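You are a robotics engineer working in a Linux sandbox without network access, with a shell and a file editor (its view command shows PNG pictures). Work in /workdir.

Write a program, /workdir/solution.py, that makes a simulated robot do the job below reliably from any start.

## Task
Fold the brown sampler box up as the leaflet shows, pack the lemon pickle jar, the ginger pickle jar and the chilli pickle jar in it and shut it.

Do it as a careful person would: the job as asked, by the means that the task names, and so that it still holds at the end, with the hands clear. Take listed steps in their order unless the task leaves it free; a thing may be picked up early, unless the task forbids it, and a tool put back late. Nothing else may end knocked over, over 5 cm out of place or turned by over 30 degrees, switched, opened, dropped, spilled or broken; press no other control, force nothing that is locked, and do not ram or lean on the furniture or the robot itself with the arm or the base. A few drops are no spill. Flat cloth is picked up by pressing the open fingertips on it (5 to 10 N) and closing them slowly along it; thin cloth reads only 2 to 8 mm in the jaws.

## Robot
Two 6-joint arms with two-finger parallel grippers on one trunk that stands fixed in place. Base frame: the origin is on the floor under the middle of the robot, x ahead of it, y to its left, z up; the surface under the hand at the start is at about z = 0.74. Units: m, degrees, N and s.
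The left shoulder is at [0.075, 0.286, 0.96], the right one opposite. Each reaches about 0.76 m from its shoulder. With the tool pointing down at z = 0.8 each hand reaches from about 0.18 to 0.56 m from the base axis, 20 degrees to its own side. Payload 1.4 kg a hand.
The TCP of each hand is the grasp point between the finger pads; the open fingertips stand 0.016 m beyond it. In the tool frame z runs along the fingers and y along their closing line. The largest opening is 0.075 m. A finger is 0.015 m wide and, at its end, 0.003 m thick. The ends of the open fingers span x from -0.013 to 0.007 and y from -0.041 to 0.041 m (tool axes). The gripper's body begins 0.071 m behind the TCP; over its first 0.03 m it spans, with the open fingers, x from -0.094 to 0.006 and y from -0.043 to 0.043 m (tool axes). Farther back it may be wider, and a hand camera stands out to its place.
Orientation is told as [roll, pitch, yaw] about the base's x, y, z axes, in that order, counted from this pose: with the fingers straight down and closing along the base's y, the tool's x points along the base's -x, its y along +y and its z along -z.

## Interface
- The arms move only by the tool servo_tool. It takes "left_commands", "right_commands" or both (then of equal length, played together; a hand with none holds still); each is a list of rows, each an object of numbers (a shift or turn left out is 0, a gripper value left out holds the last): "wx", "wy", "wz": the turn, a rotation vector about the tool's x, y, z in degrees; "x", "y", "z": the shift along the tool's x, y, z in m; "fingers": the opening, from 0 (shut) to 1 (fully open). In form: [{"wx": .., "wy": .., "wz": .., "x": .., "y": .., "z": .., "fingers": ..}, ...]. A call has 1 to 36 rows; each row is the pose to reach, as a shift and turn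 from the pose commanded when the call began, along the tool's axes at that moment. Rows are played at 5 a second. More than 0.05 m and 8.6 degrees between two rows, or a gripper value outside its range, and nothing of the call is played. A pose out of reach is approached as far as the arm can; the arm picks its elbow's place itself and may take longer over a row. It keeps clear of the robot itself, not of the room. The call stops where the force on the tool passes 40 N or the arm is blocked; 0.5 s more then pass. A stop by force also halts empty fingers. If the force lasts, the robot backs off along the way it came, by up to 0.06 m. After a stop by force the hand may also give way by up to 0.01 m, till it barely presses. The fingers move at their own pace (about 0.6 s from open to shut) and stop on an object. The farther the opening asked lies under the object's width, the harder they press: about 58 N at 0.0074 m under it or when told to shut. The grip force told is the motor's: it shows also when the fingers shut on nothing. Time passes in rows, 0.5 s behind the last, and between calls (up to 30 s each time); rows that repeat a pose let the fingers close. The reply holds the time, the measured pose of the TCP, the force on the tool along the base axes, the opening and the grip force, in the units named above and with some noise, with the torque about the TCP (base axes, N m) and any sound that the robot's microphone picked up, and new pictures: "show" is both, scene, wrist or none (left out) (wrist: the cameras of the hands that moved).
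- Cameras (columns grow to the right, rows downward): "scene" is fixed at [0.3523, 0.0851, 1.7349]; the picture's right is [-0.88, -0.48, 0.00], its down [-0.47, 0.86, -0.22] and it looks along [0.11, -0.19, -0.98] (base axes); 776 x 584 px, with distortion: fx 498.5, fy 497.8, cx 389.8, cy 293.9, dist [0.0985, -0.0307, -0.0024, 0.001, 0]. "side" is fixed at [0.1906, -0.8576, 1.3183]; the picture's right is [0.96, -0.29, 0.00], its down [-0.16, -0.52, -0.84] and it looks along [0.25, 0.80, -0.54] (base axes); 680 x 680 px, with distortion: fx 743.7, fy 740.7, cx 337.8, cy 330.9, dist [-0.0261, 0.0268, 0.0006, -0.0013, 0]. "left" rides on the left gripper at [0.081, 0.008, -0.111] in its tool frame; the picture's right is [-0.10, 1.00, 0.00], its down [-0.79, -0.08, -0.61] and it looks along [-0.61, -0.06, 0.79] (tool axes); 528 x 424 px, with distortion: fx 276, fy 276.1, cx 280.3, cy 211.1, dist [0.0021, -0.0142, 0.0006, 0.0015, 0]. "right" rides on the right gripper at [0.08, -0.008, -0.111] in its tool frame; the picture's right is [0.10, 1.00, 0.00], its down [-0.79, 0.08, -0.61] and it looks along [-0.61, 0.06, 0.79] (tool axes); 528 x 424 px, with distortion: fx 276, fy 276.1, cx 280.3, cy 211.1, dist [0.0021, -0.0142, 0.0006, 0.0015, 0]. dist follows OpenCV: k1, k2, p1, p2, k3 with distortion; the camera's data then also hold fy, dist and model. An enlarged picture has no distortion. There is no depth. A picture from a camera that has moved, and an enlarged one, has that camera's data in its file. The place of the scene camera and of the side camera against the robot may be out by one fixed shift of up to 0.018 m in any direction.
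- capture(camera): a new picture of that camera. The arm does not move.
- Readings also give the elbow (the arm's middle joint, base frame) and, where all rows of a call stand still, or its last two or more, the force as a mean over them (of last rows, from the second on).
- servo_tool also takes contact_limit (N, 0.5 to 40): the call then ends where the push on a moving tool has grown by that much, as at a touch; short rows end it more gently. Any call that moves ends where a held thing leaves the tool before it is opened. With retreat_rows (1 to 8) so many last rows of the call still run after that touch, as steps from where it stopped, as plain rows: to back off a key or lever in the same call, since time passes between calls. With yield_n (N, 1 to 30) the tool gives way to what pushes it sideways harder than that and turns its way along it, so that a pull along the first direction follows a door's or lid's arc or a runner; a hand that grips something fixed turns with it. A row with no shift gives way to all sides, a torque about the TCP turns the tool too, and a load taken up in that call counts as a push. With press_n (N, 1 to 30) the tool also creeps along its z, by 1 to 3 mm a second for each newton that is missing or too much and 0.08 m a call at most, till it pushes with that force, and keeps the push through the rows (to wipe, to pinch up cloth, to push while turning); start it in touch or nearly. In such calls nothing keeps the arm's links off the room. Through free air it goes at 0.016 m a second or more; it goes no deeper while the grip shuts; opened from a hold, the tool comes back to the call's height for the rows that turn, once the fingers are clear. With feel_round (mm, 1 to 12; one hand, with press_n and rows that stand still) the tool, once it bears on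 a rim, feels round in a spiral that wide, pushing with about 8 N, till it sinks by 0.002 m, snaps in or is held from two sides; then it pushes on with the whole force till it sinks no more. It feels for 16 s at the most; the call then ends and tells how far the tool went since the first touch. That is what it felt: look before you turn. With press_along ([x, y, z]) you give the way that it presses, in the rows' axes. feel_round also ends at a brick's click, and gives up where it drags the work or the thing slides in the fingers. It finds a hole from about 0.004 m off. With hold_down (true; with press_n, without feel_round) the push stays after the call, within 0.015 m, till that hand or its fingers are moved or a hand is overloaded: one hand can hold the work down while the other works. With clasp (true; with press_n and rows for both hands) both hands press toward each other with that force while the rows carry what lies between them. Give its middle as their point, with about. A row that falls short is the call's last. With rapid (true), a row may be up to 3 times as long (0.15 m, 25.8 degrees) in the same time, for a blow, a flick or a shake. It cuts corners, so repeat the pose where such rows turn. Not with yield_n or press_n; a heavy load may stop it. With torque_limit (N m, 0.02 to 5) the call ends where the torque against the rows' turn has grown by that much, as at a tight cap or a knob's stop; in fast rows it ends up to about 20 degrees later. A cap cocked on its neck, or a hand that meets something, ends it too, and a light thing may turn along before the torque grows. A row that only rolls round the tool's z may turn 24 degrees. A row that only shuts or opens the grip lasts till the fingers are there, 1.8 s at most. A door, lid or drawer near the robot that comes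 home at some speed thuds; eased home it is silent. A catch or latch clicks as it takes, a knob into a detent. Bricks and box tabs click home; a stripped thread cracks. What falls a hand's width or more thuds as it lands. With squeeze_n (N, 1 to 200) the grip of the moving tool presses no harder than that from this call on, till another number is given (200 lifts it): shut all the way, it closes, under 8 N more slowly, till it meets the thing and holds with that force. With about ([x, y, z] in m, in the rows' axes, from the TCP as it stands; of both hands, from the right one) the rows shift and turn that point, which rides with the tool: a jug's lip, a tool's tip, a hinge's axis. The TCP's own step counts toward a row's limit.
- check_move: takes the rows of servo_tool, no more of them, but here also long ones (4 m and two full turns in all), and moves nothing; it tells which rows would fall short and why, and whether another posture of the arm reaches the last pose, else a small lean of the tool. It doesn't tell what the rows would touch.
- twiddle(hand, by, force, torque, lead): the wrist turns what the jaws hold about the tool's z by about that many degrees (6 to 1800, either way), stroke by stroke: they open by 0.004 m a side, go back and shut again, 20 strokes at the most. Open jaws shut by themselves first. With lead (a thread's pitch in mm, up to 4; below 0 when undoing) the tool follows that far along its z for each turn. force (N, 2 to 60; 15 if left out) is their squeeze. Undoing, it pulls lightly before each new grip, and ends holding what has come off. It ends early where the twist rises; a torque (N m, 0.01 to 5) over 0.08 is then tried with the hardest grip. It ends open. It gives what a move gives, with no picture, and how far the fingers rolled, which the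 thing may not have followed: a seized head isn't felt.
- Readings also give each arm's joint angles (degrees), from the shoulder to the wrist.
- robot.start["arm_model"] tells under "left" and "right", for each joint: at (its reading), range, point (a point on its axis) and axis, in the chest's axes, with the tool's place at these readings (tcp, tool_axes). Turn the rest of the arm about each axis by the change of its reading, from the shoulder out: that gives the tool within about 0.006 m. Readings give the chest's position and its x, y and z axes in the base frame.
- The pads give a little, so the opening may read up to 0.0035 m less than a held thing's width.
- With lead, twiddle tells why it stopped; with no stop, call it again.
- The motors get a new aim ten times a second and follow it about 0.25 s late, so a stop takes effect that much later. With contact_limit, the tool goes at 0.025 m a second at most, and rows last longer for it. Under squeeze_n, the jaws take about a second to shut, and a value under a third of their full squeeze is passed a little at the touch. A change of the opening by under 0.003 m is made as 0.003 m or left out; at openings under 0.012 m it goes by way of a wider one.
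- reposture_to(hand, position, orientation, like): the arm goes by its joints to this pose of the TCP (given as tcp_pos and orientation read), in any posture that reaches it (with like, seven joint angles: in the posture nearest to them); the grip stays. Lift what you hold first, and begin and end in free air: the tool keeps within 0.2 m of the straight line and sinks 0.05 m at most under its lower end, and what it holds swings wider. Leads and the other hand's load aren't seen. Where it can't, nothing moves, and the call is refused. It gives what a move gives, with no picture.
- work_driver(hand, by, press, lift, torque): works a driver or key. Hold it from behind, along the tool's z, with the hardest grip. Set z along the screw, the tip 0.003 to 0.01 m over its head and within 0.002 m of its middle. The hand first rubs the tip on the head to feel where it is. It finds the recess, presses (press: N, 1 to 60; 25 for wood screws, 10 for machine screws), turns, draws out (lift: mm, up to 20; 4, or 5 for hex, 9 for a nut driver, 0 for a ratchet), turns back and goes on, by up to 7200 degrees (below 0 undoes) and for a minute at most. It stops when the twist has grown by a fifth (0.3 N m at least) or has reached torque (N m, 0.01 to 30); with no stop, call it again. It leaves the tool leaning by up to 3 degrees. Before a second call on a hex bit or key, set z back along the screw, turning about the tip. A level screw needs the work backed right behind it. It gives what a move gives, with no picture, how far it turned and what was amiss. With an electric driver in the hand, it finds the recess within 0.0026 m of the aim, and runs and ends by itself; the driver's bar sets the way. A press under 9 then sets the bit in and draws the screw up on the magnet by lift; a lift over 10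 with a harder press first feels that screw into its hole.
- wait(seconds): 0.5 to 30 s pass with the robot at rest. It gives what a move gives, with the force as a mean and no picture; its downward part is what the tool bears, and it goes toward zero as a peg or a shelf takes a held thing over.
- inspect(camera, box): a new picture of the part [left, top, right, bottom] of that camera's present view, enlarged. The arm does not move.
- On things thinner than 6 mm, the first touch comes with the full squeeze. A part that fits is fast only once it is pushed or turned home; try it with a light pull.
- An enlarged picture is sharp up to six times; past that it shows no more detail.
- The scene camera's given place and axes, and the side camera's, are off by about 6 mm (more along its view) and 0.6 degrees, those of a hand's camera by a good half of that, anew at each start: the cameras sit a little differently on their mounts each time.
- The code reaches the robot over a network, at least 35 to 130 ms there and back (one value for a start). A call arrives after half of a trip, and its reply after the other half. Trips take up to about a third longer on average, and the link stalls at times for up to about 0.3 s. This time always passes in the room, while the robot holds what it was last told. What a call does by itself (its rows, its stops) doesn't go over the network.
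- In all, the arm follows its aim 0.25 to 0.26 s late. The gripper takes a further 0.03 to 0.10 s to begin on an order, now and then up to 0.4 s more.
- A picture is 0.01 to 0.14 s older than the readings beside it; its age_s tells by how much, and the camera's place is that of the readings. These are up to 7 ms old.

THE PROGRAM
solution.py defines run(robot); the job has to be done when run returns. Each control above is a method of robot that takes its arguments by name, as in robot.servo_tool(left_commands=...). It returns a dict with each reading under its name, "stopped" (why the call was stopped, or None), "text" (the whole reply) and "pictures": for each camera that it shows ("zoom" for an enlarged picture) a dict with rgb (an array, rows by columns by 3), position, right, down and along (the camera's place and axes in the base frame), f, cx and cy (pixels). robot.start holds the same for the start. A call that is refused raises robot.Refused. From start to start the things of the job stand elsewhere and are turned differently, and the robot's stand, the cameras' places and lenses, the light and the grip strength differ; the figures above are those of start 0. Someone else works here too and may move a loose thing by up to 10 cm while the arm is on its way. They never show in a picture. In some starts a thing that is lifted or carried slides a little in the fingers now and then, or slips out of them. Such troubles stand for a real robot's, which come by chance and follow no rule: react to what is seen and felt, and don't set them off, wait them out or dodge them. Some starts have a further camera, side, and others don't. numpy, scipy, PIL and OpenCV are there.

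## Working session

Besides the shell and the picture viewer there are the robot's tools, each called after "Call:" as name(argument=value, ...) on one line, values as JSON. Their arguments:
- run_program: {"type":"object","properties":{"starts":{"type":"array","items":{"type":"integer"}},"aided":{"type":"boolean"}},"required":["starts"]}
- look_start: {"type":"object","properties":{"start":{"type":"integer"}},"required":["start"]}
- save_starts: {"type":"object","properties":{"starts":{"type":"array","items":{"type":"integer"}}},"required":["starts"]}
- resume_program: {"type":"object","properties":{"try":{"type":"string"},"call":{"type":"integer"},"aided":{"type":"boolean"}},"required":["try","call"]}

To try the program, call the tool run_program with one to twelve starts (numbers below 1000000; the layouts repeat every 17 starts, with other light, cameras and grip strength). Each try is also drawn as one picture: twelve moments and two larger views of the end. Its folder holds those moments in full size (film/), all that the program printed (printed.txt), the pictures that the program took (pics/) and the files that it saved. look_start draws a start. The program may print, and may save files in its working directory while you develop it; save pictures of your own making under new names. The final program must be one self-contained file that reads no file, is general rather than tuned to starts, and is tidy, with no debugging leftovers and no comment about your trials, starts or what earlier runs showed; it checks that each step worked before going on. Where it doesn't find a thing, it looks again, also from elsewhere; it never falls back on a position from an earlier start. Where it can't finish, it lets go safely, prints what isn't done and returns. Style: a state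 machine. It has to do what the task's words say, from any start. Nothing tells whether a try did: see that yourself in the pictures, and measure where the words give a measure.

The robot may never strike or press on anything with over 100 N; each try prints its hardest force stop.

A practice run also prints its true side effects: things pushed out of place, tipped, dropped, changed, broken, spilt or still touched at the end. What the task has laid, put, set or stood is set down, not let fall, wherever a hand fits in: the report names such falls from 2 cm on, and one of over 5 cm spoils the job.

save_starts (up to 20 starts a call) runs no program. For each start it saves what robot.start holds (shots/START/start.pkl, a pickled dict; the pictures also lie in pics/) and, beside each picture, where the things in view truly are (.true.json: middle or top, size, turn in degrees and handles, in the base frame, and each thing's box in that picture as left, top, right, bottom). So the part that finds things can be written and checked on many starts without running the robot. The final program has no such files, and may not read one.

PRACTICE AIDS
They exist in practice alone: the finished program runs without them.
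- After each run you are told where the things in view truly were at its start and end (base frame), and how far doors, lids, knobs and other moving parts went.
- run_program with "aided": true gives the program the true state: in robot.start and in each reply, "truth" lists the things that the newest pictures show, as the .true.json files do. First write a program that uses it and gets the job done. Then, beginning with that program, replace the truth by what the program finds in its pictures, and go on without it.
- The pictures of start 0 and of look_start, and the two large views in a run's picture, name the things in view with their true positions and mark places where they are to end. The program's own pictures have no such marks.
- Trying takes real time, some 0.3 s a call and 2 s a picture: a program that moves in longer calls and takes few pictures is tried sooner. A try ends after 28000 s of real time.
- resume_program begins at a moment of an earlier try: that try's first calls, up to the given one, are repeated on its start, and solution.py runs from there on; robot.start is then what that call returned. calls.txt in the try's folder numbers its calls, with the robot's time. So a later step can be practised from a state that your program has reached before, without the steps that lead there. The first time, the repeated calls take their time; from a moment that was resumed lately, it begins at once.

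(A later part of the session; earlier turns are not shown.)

```bash
cd /workdir; cat src/m3_rig.py
```

```text
# ---------------------------------------------------------------- where things are

class Trouble(Exception):
    """A step did not work."""


def require(condition, problem):
    if not condition:
        raise Trouble(problem)


def error_modes(chain, q):
    """How the fingertips' true pose departs from the read one, per standard deviation of each cause."""
    tip, R, points, axes = chain.forward(q)
    J = chain.jacobian(q)[2] * RAD
    shift, swing = np.vstack([np.eye(3), np.zeros((3, 3))]) / 1000, np.vstack([np.zeros((3, 3)), np.eye(3)]) * RAD
    load = np.cross(axes, tip - R[:, 2] * 0.12 - points)[:, 2] * 9.81
    base = swing - np.vstack([skew(tip - points[0]), np.zeros((3, 3))]) * RAD
    return np.hstack([shift * 6.3, base * 0.65, J[:, 3:] * 1.9, shift @ frame(axes[5], axes[4]), swing @ R * 0.3,
                      J * load * [0.06, 0.06, 0.06, 0.8, 0.8, 0.8], shift * 1.5, swing * 0.35])


class Tracker:
    """A Kalman filter over the box's pose and creases, the errors of the arms and the fixed camera, and the jars."""
    SOURCE = {'scene': slice(20, 26), 'left': slice(26, 53), 'right': slice(53, 80)}
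    JAR = {jar: 80 + 2 * i for i, jar in enumerate(LIDS)}

    def __init__(self):
        self.x = np.zeros(86)
        self.x[:3] = 0.4, -0.1, TABLE
        self.P = np.diag(np.r_[0.02, 0.02, 0.001, 0.002, 0.002, 0.06, np.full(14, 0.005), np.ones(66)] ** 2)
        self.posture = dict.fromkeys(HANDS, np.zeros(6))
        self.outline = Outline()

    @staticmethod
    def placed(x):
        return Frame(x[:3], turn([x[3], x[4], 0]) @ turn([0, 0, x[5]]))

    @property
    def box(self):
        return self.placed(self.x.copy())

    @property
    def heading(self):
        return self.x[5] / RAD

    def angle(self, name):
        return self.x[5 + NAMES.index(name)] / RAD

    def panel(self, name, **creases):
        """The frame in which a panel has its coordinates of the flat blank; creases may be given other angles."""
        angles = [creases.get(crease, self.angle(crease)) * RAD for crease in NAMES[1:]]
        R, t = (part[NAMES.index(name)] for part in unfold(angles))
        return Frame(self.box.point(t), self.box.axes @ R)

    def surface(self):
        return self.outline.surface(self.x[6:20])

    def reset(self, i, value, spread):
        self.P[i], self.P[:, i] = 0, 0
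        self.x[i], self.P[i, i] = value, spread ** 2

    def expect(self, name, angle, spread):
        self.reset(5 + NAMES.index(name), angle * RAD, spread * RAD)

    def put(self, x, y, heading, spread):
        for i, value, scale in ((0, x, 0.001), (1, y, 0.001), (5, heading * RAD, 0.25 * RAD)):
            self.reset(i, value, spread * scale)

    def loosen(self, spread, **creases):
        """Allows for the box having slid by about this many millimetres."""
        self.P[[0, 1, 5], [0, 1, 5]] += (spread * np.array([0.001, 0.001, 0.25 * RAD])) ** 2
        for name, angle in creases.items():
            self.P[5 + NAMES.index(name), 5 + NAMES.index(name)] += (angle * RAD) ** 2

    def kept(self, hand, q):
        """The share of the arm's local error at the last look that still holds in this posture."""
        return math.exp(-np.sum((q - self.posture[hand]) ** 2))

    def error(self, hand, chain, q):
        return error_modes(chain, q) @ (self.x[self.SOURCE[hand]] * np.r_[np.ones(21), np.full(6, self.kept(hand, q))])

    def arrive(self, hand, q):
        local, kept = np.arange(self.SOURCE[hand].stop - 6, self.SOURCE[hand].stop), 0.9 * self.kept(hand, q)
        self.x[local] *= kept
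        self.P[local] *= kept
        self.P[:, local] *= kept
        self.P[local, local] += 1 - kept ** 2
        self.posture[hand] = q

    def observe(self, view):
        """Updates the state from a view, if the box's edges are found in it; gives the fit or None."""
        bent = np.flatnonzero(np.abs(self.x[6:20]) > 0.1) + 6
        self.P[bent, bent] += (1.0 * RAD) ** 2
        M = np.zeros((26, len(self.x)))
        M[:20, :20], M[20:, self.SOURCE[view.camera]] = np.eye(20), view.modes

        def place(y):
            box, eye = self.placed(y), view.eye(y[20:])
            return y[6:20], eye.axes.T @ box.axes, eye.local(box.origin) / 1000

        y, S = M @ self.x, M @ self.P @ M.T
        fit = fit_outline(view.picture, y, S, box_outline(self.outline, place), card_edges)
        if fit is None or fit['weight'].sum() < 3:
            return None
        fit['score'] = (fit['support'] - 0.4) @ fit['weight']
        fit['weight'] *= np.where(fit['tags'][:, 1], 0.25, 1)
        if np.average(fit['support'], weights=fit['weight']) < 0.5:
            return None
        gain = np.linalg.solve(S + np.eye(26) * 1e-13, M @ self.P).T
        self.x = self.x + gain @ (fit['x'] - y)
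        self.P = self.P + gain @ (fit['P'] - S) @ gain.T
        self.P = (self.P + self.P.T) / 2
        return fit

    def jar(self, jar):
        return np.r_[self.x[self.JAR[jar]:][:2], TABLE]

    def put_jar(self, jar, place, spread):
        for k in (0, 1):
            self.reset(self.JAR[jar] + k, place[k], spread / 1000)

    def sight(self, view, jar):
        """Updates the state from where a view shows a jar's lid; tells whether it does."""
        found = spot_lid(view.picture, self.eye(view), jar)
        if found is None:
            return False
        seen, i = self.eye(view).local(found[0]), self.JAR[jar]

        def miss(x):
            X = view.eye(view.modes @ x[self.SOURCE[view.camera]]).local((x[i], x[i + 1], LID_HEIGHT))
            return X[:2] * seen[2] / X[2] - seen[:2]

        for moved in (np.linalg.norm(found[0][:2] - self.x[i:i + 2]) > 0.15, True):
            if moved:
                self.put_jar(jar, found[0], 100)
            error = miss(self.x)
            H = np.array([miss(self.x + d) - error for d in np.eye(len(self.x)) * 1e-5]).T / 1e-5
            S = H @ self.P @ H.T + np.eye(2) * (1.2 + 25 * max(0.88 - found[1], 0)) ** 2
            if error @ np.linalg.solve(S, error) < 14:
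                break
        gain = np.linalg.solve(S, H @ self.P).T
        self.x, self.P = self.x - gain @ error, self.P - gain @ S @ gain.T
        return True

    def eye(self, view):
        return view.eye(view.modes @ self.x[self.SOURCE[view.camera]])


class View(collections.namedtuple('View', 'camera picture carrier mount modes')):
    """A picture with the read pose of what carries its camera, the mount on that, and the modes of its error."""

    def eye(self, error):
        R = turn(error[3:]) @ self.carrier.axes
        return Frame(self.carrier.origin + error[:3] + R @ self.mount[0], R @ self.mount[1])


# ---------------------------------------------------------------- the robot

CHEST = np.array([[-0.1, -0.43, 0.80], [0.15, 0.43, 0.89]])


def hand_balls(opening):
    """Balls that cover a hand, in the tool's axes from between the fingertips: x, y, z and radius."""
    finger = [(x, y + opening / 2, z, r) for x, y, z, r in (
        (2, 2, -5, 5), (-9, 2, -5, 5), (1, 4, -16, 6), (-17, 3, -16, 6), (0, 6, -29, 8), (-28, 4, -29, 7),
        (-3, 9, -45, 11), (-40, 5, -44, 9), (-6, 12, -65, 15), (-56, 6, -61, 11), (-74, 6, -77, 12))]
    finger += [(-15, 26, -100, 24), (-72, 22, -100, 22)]
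    middle = [(-35, 0, -110, 28), (0, 0, -135, 36), (0, 0, -175, 45), (50, 0, -140, 12), (90, 0, -138, 20)]
    return np.array(finger + [(x, -y, z, r) for x, y, z, r in finger] + middle) / 1000


class Arm:
    """One arm: its kinematics, its camera's mount, its last readings and the pose last commanded."""
    STIFFNESS = np.array([250, 400, 350, 11, 12, 10.0])

    def __init__(self, name, start, tracker):
        self.name, self.tracker = name, tracker
        self.chain = Chain(start['arm_model'][name], np.array(start['chest position']))
        self.read(start)
        self.command, self.opening = self.reading, self.width
        picture, (tip, R) = Picture(start['pictures'][name]), self.reading
        self.nominal = R.T @ (picture.position - tip), R.T @ picture.axes
        self.mount = fit_mount(picture, *self.nominal)

    def read(self, reply):
        def value(key):
            return np.array(reply[f'{self.name}_{key}'])
        R = Rotation.from_euler('xyz', value('orientation'), degrees=True).as_matrix() @ DOWN
        self.reading = value('tcp_pos') + R[:, 2] * TIP, R
        self.q = value('joint angles')[Chain.JOINTS] * RAD
        self.width, self.grip, self.force = float(value('width')) * 1000, float(value('grip_force')), value('ft_force')

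    @property
    def pose(self):
        """Where the fingertips truly are."""
        return self.true_pose(self.q, *self.reading)

    def true_pose(self, q, tip, R):
        error = self.tracker.error(self.name, self.chain, q)
        return Aim(tip + error[:3], turn(error[3:]) @ R)

    def radial(self, point):
        return bearing(point - self.chain.points[0])

    def solve(self, aim, q=None):
        """Posture and margin to the limits for an aim, and the pose to command so that the soft joints give its force."""
        q = self.chain.inverse(aim.tip, aim.R, q)[0]
        error = self.tracker.error(self.name, self.chain, q)
        tip, R = aim.tip - error[:3], turn(-error[3:]) @ aim.R
        q, margin = self.chain.inverse(tip, R, q)
        if aim.force is not None:
            free_tip, free_R, J = self.chain.jacobian(q)
            lever = np.zeros(3) if aim.at is None else aim.at - aim.tip
            bent = q + J.T @ np.r_[aim.force, np.cross(lever, aim.force)] / self.STIFFNESS
            bent_tip, bent_R = self.chain.forward(bent)[:2]
            tip, R, margin = tip + bent_tip - free_tip, bent_R @ free_R.T @ R, min(margin, self.chain.margin(bent))
        return q, margin, (tip, R)

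    def balls(self, Q, opening):
        """Centres and radii of balls that cover the hand and the arm, for a stack of postures."""
        tip, R, points, _ = self.chain.forward(Q)
        hand, k = hand_balls(opening), np.linspace(0, 1, 5)[:, None]
        links = [points[:, None, a] * (1 - k) + points[:, None, a + 1] * k for a in (2, 3)]
        centres = np.concatenate([tip[:, None] + hand[:, :3] @ R.transpose(0, 2, 1)] + links, 1)
        return centres, np.r_[hand[:, 3], np.full(5, 0.05), np.full(5, 0.045)]


class Rig:
    """Moves the arms through aims and takes pictures."""

    def __init__(self, robot, tracker):
        self.robot, self.tracker, self.heard = robot, tracker, ''
        self.arms = {name: Arm(name, robot.start, tracker) for name in HANDS}
        self.scene = {key: value for key, value in robot.start['pictures']['scene'].items() if key != 'rgb'}
        self.scene_size = robot.start['pictures']['scene']['rgb'].shape[1::-1]

    def rows(self, ways, pace):
        """Evenly spaced commands for each hand, with the hands' aims kept in step."""
        rows = {name: [] for name in ways}
        last = {name: (self.arms[name].command, self.arms[name].q) for name in ways}
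        for i in range(max(map(len, ways.values()))):
            legs = {}
            for name, aims in ways.items():
                aim, (begin, q) = aims[min(i, len(aims) - 1)], last[name]
                if aim.tip is not None:
                    q, margin, end = self.arms[name].solve(aim, q)
                    require(margin > -3, 'a pose is out of reach')
                    last[name] = end, q
                end = last[name][0]
                legs[name] = begin, end[0] - begin[0], rotvec(begin[1].T @ end[1]), aim.opening
            n = math.ceil(max(max(np.linalg.norm(d) / 0.04, np.linalg.norm(w) / (8.4 * RAD), 0.01) for _, d, w, _ in legs.values()) / pace)
            for name, ((tip, R), d, w, opening) in legs.items():
                rows[name] += [(tip + d * k / n, R @ turn(w * k / n), opening) for k in range(1, n + 1)]
        return rows

    def move(self, ways, pace=1.0, holding=False, **options):
        """Plays the aims of one hand or both. Unless a hand is holding a jar, card that leaves the jaws ends nothing."""
        rows = self.rows(ways, pace)
        while any(rows.values()):
            commands = {}
            for name, poses in rows.items():
                tip0, R0 = self.arms[name].command
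                commands[name + '_commands'] = [
                    dict(zip(('x', 'y', 'z', 'wx', 'wy', 'wz'), np.r_[R0.T @ (tip - tip0 - (R - R0)[:, 2] * TIP), rotvec(R0.T @ R) / RAD].tolist()),
                         **({} if opening is None else {'fingers': float(np.clip(opening / 75, 0, 1))}))
                    for tip, R, opening in poses[:36]]
            reply = self.take(self.robot.servo_tool(**commands, **options))
            row = re.search(r'stopped in row (\d+)', reply['text'])
            missed = any(float(far) > 0.008 or float(askew) > 4 for far, askew in re.findall(r'short by ([\d.]+) m and ([\d.]+)', reply['text']))
            done, short = int(row.group(1)) if row else 36, reply['stopped'] or missed
            for name, poses in rows.items():
                arm, played = self.arms[name], poses[:done]
                arm.command = arm.reading if short or 'now the measured one' in reply['text'] else played[-1][:2]
                arm.opening = next((row[2] for row in reversed(played) if row[2] is not None), arm.opening)
            if short:
                require('held thing left' in reply['text'] and not holding, reply['stopped'] or 'a pose is out of reach')
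                rows = {name: self.bridge(self.arms[name].command, poses[min(done, len(poses) - 1):]) for name, poses in rows.items()}
            else:
                rows = {name: poses[36:] for name, poses in rows.items()}

    @staticmethod
    def bridge(begin, poses):
        """The remaining commands, led into from where a stop left the hand."""
        (tip, R), (end_tip, end_R, opening) = begin, poses[0]
        return [(tip + (end_tip - tip) * k, R @ turn(rotvec(R.T @ end_R) * k), opening) for k in (1 / 3, 2 / 3)] + poses

    def take(self, reply):
        for arm in self.arms.values():
            arm.read(reply)
        self.heard += reply['text']
        return reply

    def wait(self, seconds):
        self.take(self.robot.wait(seconds=seconds))

    def view(self, camera, centre=None, half=0.3):
        """A new view, with the robot masked out; the fixed camera's may be enlarged round a point."""
        if centre is None or camera in HANDS:
            picture = Picture(self.robot.capture(camera=camera)['pictures'][camera])
        else:
            X = np.array([self.scene[key] for key in ('right', 'down', 'along')]) @ (centre - self.scene['position'])
            uv, reach = X[:2] / X[2] * self.scene['f'] + [self.scene['cx'], self.scene['cy']], half * self.scene['f'] / X[2]
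            window = np.r_[np.maximum(uv - reach, 0), np.minimum(uv + reach, self.scene_size)].astype(int).tolist()
            picture = Picture(self.robot.inspect(camera=camera, box=window)['pictures']['zoom'])
        if camera in HANDS:
            arm = self.arms[camera]
            if arm.width > 74 and arm.mount[2] < 0.9:
                arm.mount = max(arm.mount, fit_mount(picture, *arm.nominal), key=lambda mount: mount[2])
            self.tracker.arrive(camera, arm.q)
            R = picture.axes @ arm.nominal[1].T
            view = View(camera, picture, Frame(picture.position - R @ arm.nominal[0], R), arm.mount, error_modes(arm.chain, arm.q))
            for piece in hand_pieces(arm.width):
                picture.hide((piece - arm.mount[0]) @ arm.mount[1], 1)
        else:
            view = View(camera, picture, Frame(picture.position, picture.axes), (np.zeros(3), np.eye(3)),
                        np.diag([0.008] * 3 + [0.6 * RAD] * 3))
        eye = self.tracker.eye(view)
        picture.hide(eye.local(np.array(list(itertools.product(*CHEST.T)))) / 1000, 3)
        for name, arm in self.arms.items():
            if name != camera:
                centres, radii = arm.balls(arm.q[None], arm.width)
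                picture.hide_balls(eye.local(centres[0]) / 1000, radii + 0.012)
        return view


class Planner:
    """Finds ways for an arm that keep clear of the room, the box, the jars and the other arm."""

    def __init__(self, rig, hand, jars, depth, opening, load=0):
        self.depth = depth
        self.arm, self.opening, self.load, self.jars = rig.arms[hand], opening, load, np.reshape(list(jars), (-1, 3))
        other = rig.arms[HANDS[1 - HANDS.index(hand)]]
        centres, radii = other.balls(other.q[None], other.width)
        self.other = centres[0, radii > 0.0105], radii[radii > 0.0105] + 0.012
        self.card = cKDTree(rig.tracker.box.point(rig.tracker.surface()))

    def gaps(self, Q):
        """For each posture, the least gap to each kind of obstacle."""
        C, r = self.arm.balls(Q, self.opening)
        if self.load:
            tip, R = self.arm.chain.forward(Q)[:2]
            C, r = np.concatenate([C, (tip - R[:, :, 2] * 0.01)[:, None]], 1), np.r_[r, self.load]
        x, y, z = C.transpose(2, 0, 1)
        jar = np.hypot(np.maximum(np.linalg.norm(C[..., None, :2] - self.jars[:, :2], axis=-1) - 0.022, 0),
                       np.maximum(z - TABLE - 0.04, 0)[..., None]).min(2, initial=1)
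        gaps = dict(table=z - TABLE, wall=(self.depth + 0.07 - x - y) * 0.71, jar=jar,
                    leaflet=np.maximum((0.71 + z - TABLE - x + y) * 0.58, (x + y - 0.6) * 0.71),
                    chest=np.linalg.norm(C - np.clip(C, *CHEST), axis=-1) - 0.25 * r,
                    card=np.minimum(self.card.query(C, distance_upper_bound=0.09)[0], 0.09) - HALF / 1000,
                    arm=(np.linalg.norm(C[:, :, None] - self.other[0], axis=-1) - self.other[1]).min(2))
        return {kind: (gap - r).min(1) for kind, gap in gaps.items()}

    def rate(self, aims, ignore=()):
        """The least gap in millimetres along these aims, or less than any gap where one is out of reach."""
        Q, q = [], None
        for aim in aims:
            q, margin, _ = self.arm.solve(aim, q)
            if margin < 1 or q[2] < 14 * RAD:
                return -1000
            Q.append(q)
        return min(gap.min() for kind, gap in self.gaps(np.array(Q)).items() if kind not in ignore) * 1000

    def route(self, goal):
        """Postures from the present one to the goal, and how badly they cut into the wanted gaps."""
        chain, rng = self.arm.chain, np.random.default_rng(0)
        ends = np.array([self.arm.q, goal])
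        end_tips, end_gaps = chain.forward(ends)[0], self.gaps(ends)

        def dense(vias, degrees):
            knots = [ends[0], *vias, ends[1]]
            return np.vstack([np.linspace(a, b, int(np.abs(b - a).max() / (degrees * RAD)) + 2)[1:] for a, b in zip(knots, knots[1:])])

        def cost(vias):
            Q = dense(vias, 2.5)
            travelled = np.linalg.norm(chain.forward(Q)[0][:, None] - end_tips, axis=2)
            short = sum(np.maximum(np.minimum(0.03, (end_gaps[kind] + 0.25 * travelled).min(1)) - 0.003 - gap, 0).sum()
                        for kind, gap in self.gaps(Q).items())
            return short * 3000 + len(Q), short

        low, high = np.maximum(chain.limits[:, 0] + 0.05, [-3, -3, 0.3, -3, 0.25, -3]), chain.limits[:, 1] - [0.05, 0.05, 0.1, 0.05, 0.25, 0.05]
        vias, best = [], cost([])
        for k in range(500 if best[1] > 0 else 0):
            fresh = k < 100 or not len(vias)
            around = np.linspace(*ends, 5)[1:4] if fresh else vias
            trial = around + rng.normal(size=(3, 6)) * (0.08 if fresh else rng.choice([0.03, 0.12]))
            trial = np.clip(trial + rng.normal(size=6) * (0.35 if fresh else 0.04), low, high)
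            if (result := cost(trial)) < best:
                vias, best = trial, result
            if k > 160 and best[1] < 0.001:
                break
        return dense(vias, 6), best[1]
```

```bash
cd /workdir; cat src/m4_hands.py
```

```text
# ---------------------------------------------------------------- moves and looks that all steps share

REST = {'left': Aim(np.array([0.27, 0.27, 0.95]), facing(0)), 'right': Aim(np.array([0.27, -0.42, 0.95]), facing(0))}
SHUT = Aim(opening=0)

# How a jar is moved: by which hand, at which pitch, and how far the hand is swung round at the jar and at its new place.
Move = collections.namedtuple('Move', 'hand pitch swing place last_swing')


def raised(aim, millimetres, opening=None):
    return Aim(aim.tip + UP * millimetres / 1000, aim.R, aim.opening if opening is None else opening)


def withdrawn(aim, millimetres, opening=None):
    return Aim(aim.tip - aim.R[:, 2] * millimetres / 1000, aim.R, aim.opening if opening is None else opening)


class Hands:
    """What the two hands can do with the box, and what they know of it."""

    def __init__(self, robot):
        self.tracker = Tracker()
        self.rig = Rig(robot, self.tracker)
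        self.arms = self.rig.arms
        self.found, self.done, self.pinching = set(), set(), set()
        self.depth = 0.70

    def go(self, hand, aims, **options):
        self.rig.move({hand: aims}, **options)

    def planner(self, hand, opening, without=None, load=0):
        return Planner(self.rig, hand, [self.tracker.jar(jar) for jar in LIDS if jar in self.found - {without}], self.depth, opening, load)

    def travel(self, hand, goal):
        """Goes to an aim by a way that keeps clear of everything."""
        arm = self.arms[hand]
        q, margin, _ = arm.solve(goal)
        require(margin > 0, 'a pose is out of reach')
        opening = arm.width if goal.opening is None else goal.opening
        postures, cut = self.planner(hand, max(opening, arm.width)).route(q)
        require(cut < 0.15, f'the {hand} hand finds no free way')
        aims = [arm.true_pose(q, *arm.chain.forward(q)[:2])._replace(opening=goal.opening) for q in postures[:-1]]
        self.go(hand, aims + [goal], squeeze_n=200)

    def rest(self, hand):
        if np.linalg.norm(self.arms[hand].pose.tip - REST[hand].tip) > 0.04:
            self.travel(hand, REST[hand])

    def view(self, camera):
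        return self.rig.view(camera, self.tracker.box.point((-60, 0, 30)))

    def look(self, camera):
        return self.tracker.observe(self.view(camera))

    def search(self, headings):
        """Finds the box anew in the fixed camera's picture."""
        view, tracker = self.rig.view('scene'), self.tracker
        before, best = (tracker.x.copy(), tracker.P.copy()), None
        for place in spot_box(view.picture, tracker.eye(view), tracker.surface(), tracker.box.origin, headings):
            tracker.put(*place, 10)
            fit = tracker.observe(view)
            score = fit and (fit['support'] - 0.5) @ fit['weight']
            if fit and (best is None or score > best[0]):
                best = score, tracker.x, tracker.P
            tracker.x, tracker.P = before[0].copy(), before[1].copy()
        require(best, 'the box is not to be seen')
        tracker.x, tracker.P = best[1:]

    def locate(self, *cameras):
        """Looks at the box with these cameras, and searches for it if they do not show it where it was."""
        if not any([self.look(camera) for camera in cameras]):
            self.search(self.tracker.heading + np.arange(-40, 41, 5))
            for camera in cameras:
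                self.look(camera)

    def measure(self, crease, guesses, *cameras):
        """The angle of a crease that has been worked: of these guesses, the one that leads to the best fit."""
        tracker, views = self.tracker, [self.view(camera) for camera in cameras]
        before, results = (tracker.x, tracker.P), []
        for guess in guesses:
            tracker.x, tracker.P = before[0].copy(), before[1].copy()
            tracker.expect(crease, guess, 10)
            scores = [fit['score'] for view in views if (fit := tracker.observe(view))]
            results.append((sum(scores), tracker.x, tracker.P))
        score, tracker.x, tracker.P = max(results, key=lambda result: result[0])
        if score <= 0:
            tracker.x, tracker.P = before
            self.search(tracker.heading + np.arange(-40, 41, 5))
            return self.measure(crease, guesses, *cameras)
        return tracker.angle(crease)

    def approach(self, hand, goal, *cameras):
        """Goes to goal() and looks, until that place holds still."""
        for _ in range(3):
            aim = goal()
            self.travel(hand, aim)
            self.locate(*cameras, hand)
            if np.linalg.norm(goal().tip - aim.tip) < 0.015:
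                return
        raise Trouble('the box does not stay where it was seen')

    def pinch(self, hand, aim, thinnest, thickest, what):
        self.go(hand, [aim._replace(opening=0)] * 4, squeeze_n=200)
        if self.arms[hand].grip < 30:
            self.go(hand, [SHUT])
        require(thinnest < self.arms[hand].width < thickest, f'{what} is not in the jaws')

    def squeeze(self, hand, newtons):
        """Shuts the jaws with a limited force, until they have come to rest."""
        arm = self.arms[hand]
        for _ in range(5):
            before = arm.width
            self.go(hand, [SHUT], squeeze_n=newtons)
            if arm.grip > 0.75 * newtons and abs(arm.width - before) < 2 or arm.width < 1:
                break

    def hold_down(self, hand, u, v, pitch):
        """Pins the blank to the table with the shut fingertips."""
        def aim():
            tip = self.tracker.box.point((u, v, 3))
            return Aim(tip, facing(self.arms[hand].radial(tip), pitch), 0)

        self.approach(hand, lambda: raised(aim(), 60))
        self.go(hand, [raised(aim(), z) for z in (25, 12, 6, 2)] + [aim()._replace(force=-UP * n) for n in (6, 12, 18)])

    def lift_off(self, hand):
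        self.go(hand, [raised(self.arms[hand].pose, z) for z in (10, 70)])

    def side(self, s, u=0):
        return self.tracker.box.crease((u, s * 81.5, HALF), (0, s, 0), (-1, 0, 0))

    def front(self, v=0):
        return self.tracker.box.crease((86.5, v, HALF), (1, 0, 0), ALONG)

    def on_far_wall(self, angle, opening, radius=20, force=None):
        return self.side(-1, -42).astride(angle, opening, radius, 24, force)

    def on_roll(self, v, z, opening, pitch):
        return self.front(v).jaws((-3.5, 0, z - HALF), 90, opening, pitch)

    def take_far_wall(self):
        if 'right' not in self.pinching:
            self.approach('right', lambda: self.on_far_wall(self.tracker.angle('far wall'), 40, 90))
            aim = self.on_far_wall(self.tracker.angle('far wall'), 40)
            self.go('right', [aim])
            self.pinch('right', aim, 1, 4.5, 'the far wall')
            self.pinching.add('right')

    def take_front_wall(self):
        if 'left' not in self.pinching:
            self.approach('left', lambda: self.on_roll(10, 85, 40, 35))
            self.go('left', [self.on_roll(10, 12, 40, 35)])
            self.pinch('left', self.on_roll(10, 12, 0, 35), 7.5, 12, 'the front wall')
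            self.pinching.add('left')

    def let_go(self, hand):
        """Opens the jaws off the wall that they pinch and draws them back."""
        if hand in self.pinching:
            pose = self.arms[hand].pose._replace(opening=28)
            self.go(hand, [pose] * 3 + [withdrawn(pose, 25), raised(withdrawn(pose, 25), 50)], squeeze_n=200)
            self.pinching.discard(hand)
            self.tracker.loosen(2)

    def grip_on_box(self, hand):
        """A function that gives the hand's aim for a frame of the box that it holds."""
        box, grip = self.tracker.box, self.arms[hand].pose
        return lambda to: Aim(to.point(box.local(grip.tip)), to.axes @ box.axes.T @ grip.R)

    def way_to(self, place):
        return np.linspace((*self.tracker.box.origin[:2], self.tracker.heading), place, 7)

    def carry(self, hand, place):
        """Slides the box, which the hand has pinched, to another place."""
        aim_for, places = self.grip_on_box(hand), self.way_to(place)
        if np.abs((places[-1] - places[0]) / (0.005, 0.005, 2)).max() > 1:
            aims = [raised(aim_for(lying(*at)), 2) for at in places]
            self.go(hand, aims + [raised(aims[-1], -2)], pace=0.5)
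            self.tracker.put(*place, 4)
            self.locate('scene', hand)

    # ---- jars

    def see_jars(self, camera):
        view = self.rig.view(camera)
        self.tracker.observe(view)
        seen = {jar for jar in LIDS if self.tracker.sight(view, jar)}
        self.found |= seen
        return seen

    def look_out(self, hand, place):
        """Brings the hand's camera to where it has this place in view, and tells the jars that it sees."""
        arm = self.arms[hand]
        azimuth, distance = arm.radial(place), np.linalg.norm((place - arm.chain.points[0])[:2])
        tip = place + UP * 0.11 - rot(UP, azimuth)[:, 0] * max(distance - 0.57, 0.01)
        self.travel(hand, Aim(tip, facing(azimuth, np.clip((distance - 0.38) * 160, 10, 30)), 75))
        return self.see_jars(hand)

    def find_jars(self, wanted):
        missing = set(wanted) - self.see_jars('scene')
        for hand, x, y in (('left', 0.55, 0.1), ('right', 0.58, -0.08), ('left', 0.42, -0.05), ('right', 0.4, -0.3)):
            if missing:
                missing -= self.look_out(hand, np.array([x, y, TABLE]))
                self.rest(hand)
        require(not missing, 'not to be seen: the jar of ' + ' and '.join(sorted(missing)))
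        self.depth = max([self.depth] + [self.tracker.jar(jar)[:2].sum() - 0.02 for jar in wanted])

    def jar_aim(self, hand, place, pitch, swing, opening=68):
        """The fingertips astride a jar; the flatter the hand, the higher, so that its camera clears the table."""
        c, s = cs(pitch)
        azimuth = self.arms[hand].radial(place) + swing
        height, beyond = np.clip(23 + 90 * s - 138 * c, 11, 34), np.interp(pitch, (20, 45, 55, 62), (2, 6, 0, -5))
        return Aim(place + rot(UP, azimuth) @ (beyond, 0, height) / 1000, facing(azimuth, pitch), opening)

    def grasps(self, jar):
        """Ways to take a jar, the best first: merit, hand, pitch and swing."""
        place, options = self.tracker.jar(jar), []
        for hand in HANDS:
            planner = self.planner(hand, 68, jar)
            for pitch, swing in itertools.product((22, 30, 38, 45, 50, 55, 59, 62), (0, 25, -25)):
                aim = self.jar_aim(hand, place, pitch, swing)
                room = planner.rate([self.above(aim), aim], ignore=('table', 'arm'))
                if room > -5:
                    options.append((min(room, 12) - 0.3 * pitch - 0.1 * abs(swing) + 3 * (hand == 'left'), hand, pitch, swing))
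        return sorted(options, reverse=True)

    @staticmethod
    def above(aim):
        return raised(withdrawn(aim, 30), 55 - 30 * -aim.R[2, 2])

    def plan_move(self, jar, targets):
        """The best way to bring a jar to one of the targets (places, with the hand's azimuth there or None)."""
        for _, hand, pitch, swing in self.grasps(jar):
            planner = self.planner(hand, 56, jar)
            for place, azimuth in targets:
                if np.linalg.norm((place - self.arms[hand].chain.points[0])[:2]) < 0.51 + pitch / 250:
                    for to in (0, 25, -25) if azimuth is None else (azimuth - self.arms[hand].radial(place),):
                        aim = self.jar_aim(hand, place, pitch, to)
                        if planner.rate([aim, raised(aim, 66)], ignore=('table', 'wall', 'arm')) > 1:
                            return Move(hand, pitch, swing, place, to)
        return None

    def pick(self, jar, move):
        """Grips a jar as planned; tells whether it did, which it does not if the jar turns out to stand elsewhere."""
        hand, place = move.hand, self.tracker.jar(jar)
        self.rest(HANDS[1 - HANDS.index(hand)])
        require(jar in self.look_out(hand, place), f'the {jar} jar is not where it was seen')
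        if np.linalg.norm(self.tracker.jar(jar) - place) > 0.02:
            return False
        place = self.tracker.jar(jar)
        self.travel(hand, self.above(self.jar_aim(hand, place, move.pitch, move.swing, 75)))
        self.see_jars(hand)
        if np.linalg.norm(self.tracker.jar(jar) - place) > 0.015:
            return False
        aim = self.jar_aim(hand, self.tracker.jar(jar), move.pitch, move.swing)
        self.go(hand, [self.above(aim), withdrawn(aim, 15), aim], pace=0.5)
        self.pinch(hand, aim, 38, 47, f'the {jar} jar')
        return True

    def set_down(self, jar, move):
        """Carries a gripped jar upright, no higher than it must, and stands it at the planned place."""
        def between(k, height):
            swing = move.swing + (move.last_swing - move.swing) * k
            return raised(self.jar_aim(hand, begin + (move.place - begin) * k, move.pitch, swing, 0), height)

        hand, begin, shares = move.hand, self.tracker.jar(jar), np.linspace(0, 1, 12)
        planner = self.planner(hand, 46, jar, 0.024)
        height = next((h for h in (18, 52) if planner.rate([between(k, h) for k in shares], ignore=('table', 'wall')) > 6), 66)
        self.go(hand, [between(k, height) for k in shares[[0, 3, 5, 8, 11]]] + [between(1, z) for z in (12, 5, 1, -1, -1)], pace=0.6, holding=True)
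        require(self.arms[hand].width > 38, f'the {jar} jar slipped out of the jaws')
        self.tracker.put_jar(jar, move.place, 4)
        aim = between(1, 0)._replace(opening=54)
        self.go(hand, [aim] * 3 + [raised(aim, 25), raised(withdrawn(aim, 15), 70)])

    def shift_jar(self, jar, keep_clear):
        """Stands a jar at the nearest free place within easy reach that keeps clear of these points."""
        begin, others = self.tracker.jar(jar), [self.tracker.jar(other) for other in LIDS if other != jar]
        spots = [np.array([(a + b) / 2, (a - b) / 2, TABLE]) for a in np.arange(self.depth, 0.5, -0.02) for b in np.arange(0.33, 0.68, 0.02)]
        spots = [spot for spot in spots if keep_clear.query(spot[:2])[0] > 0.038 and np.linalg.norm(spot - others, axis=1).min() > 0.052
                 and min(np.linalg.norm((spot - arm.chain.points[0])[:2]) for arm in self.arms.values()) < 0.645]
        spots.sort(key=lambda spot: np.linalg.norm(spot - begin) + 8 * max(0.075 - np.linalg.norm(spot - others, axis=1).min(), 0))
        move = self.plan_move(jar, [(spot, None) for spot in spots[:30]])
        require(move, f'there is no way to move the {jar} jar')
        if self.pick(jar, move):
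            self.set_down(jar, move)
            self.see_jars(move.hand)
```

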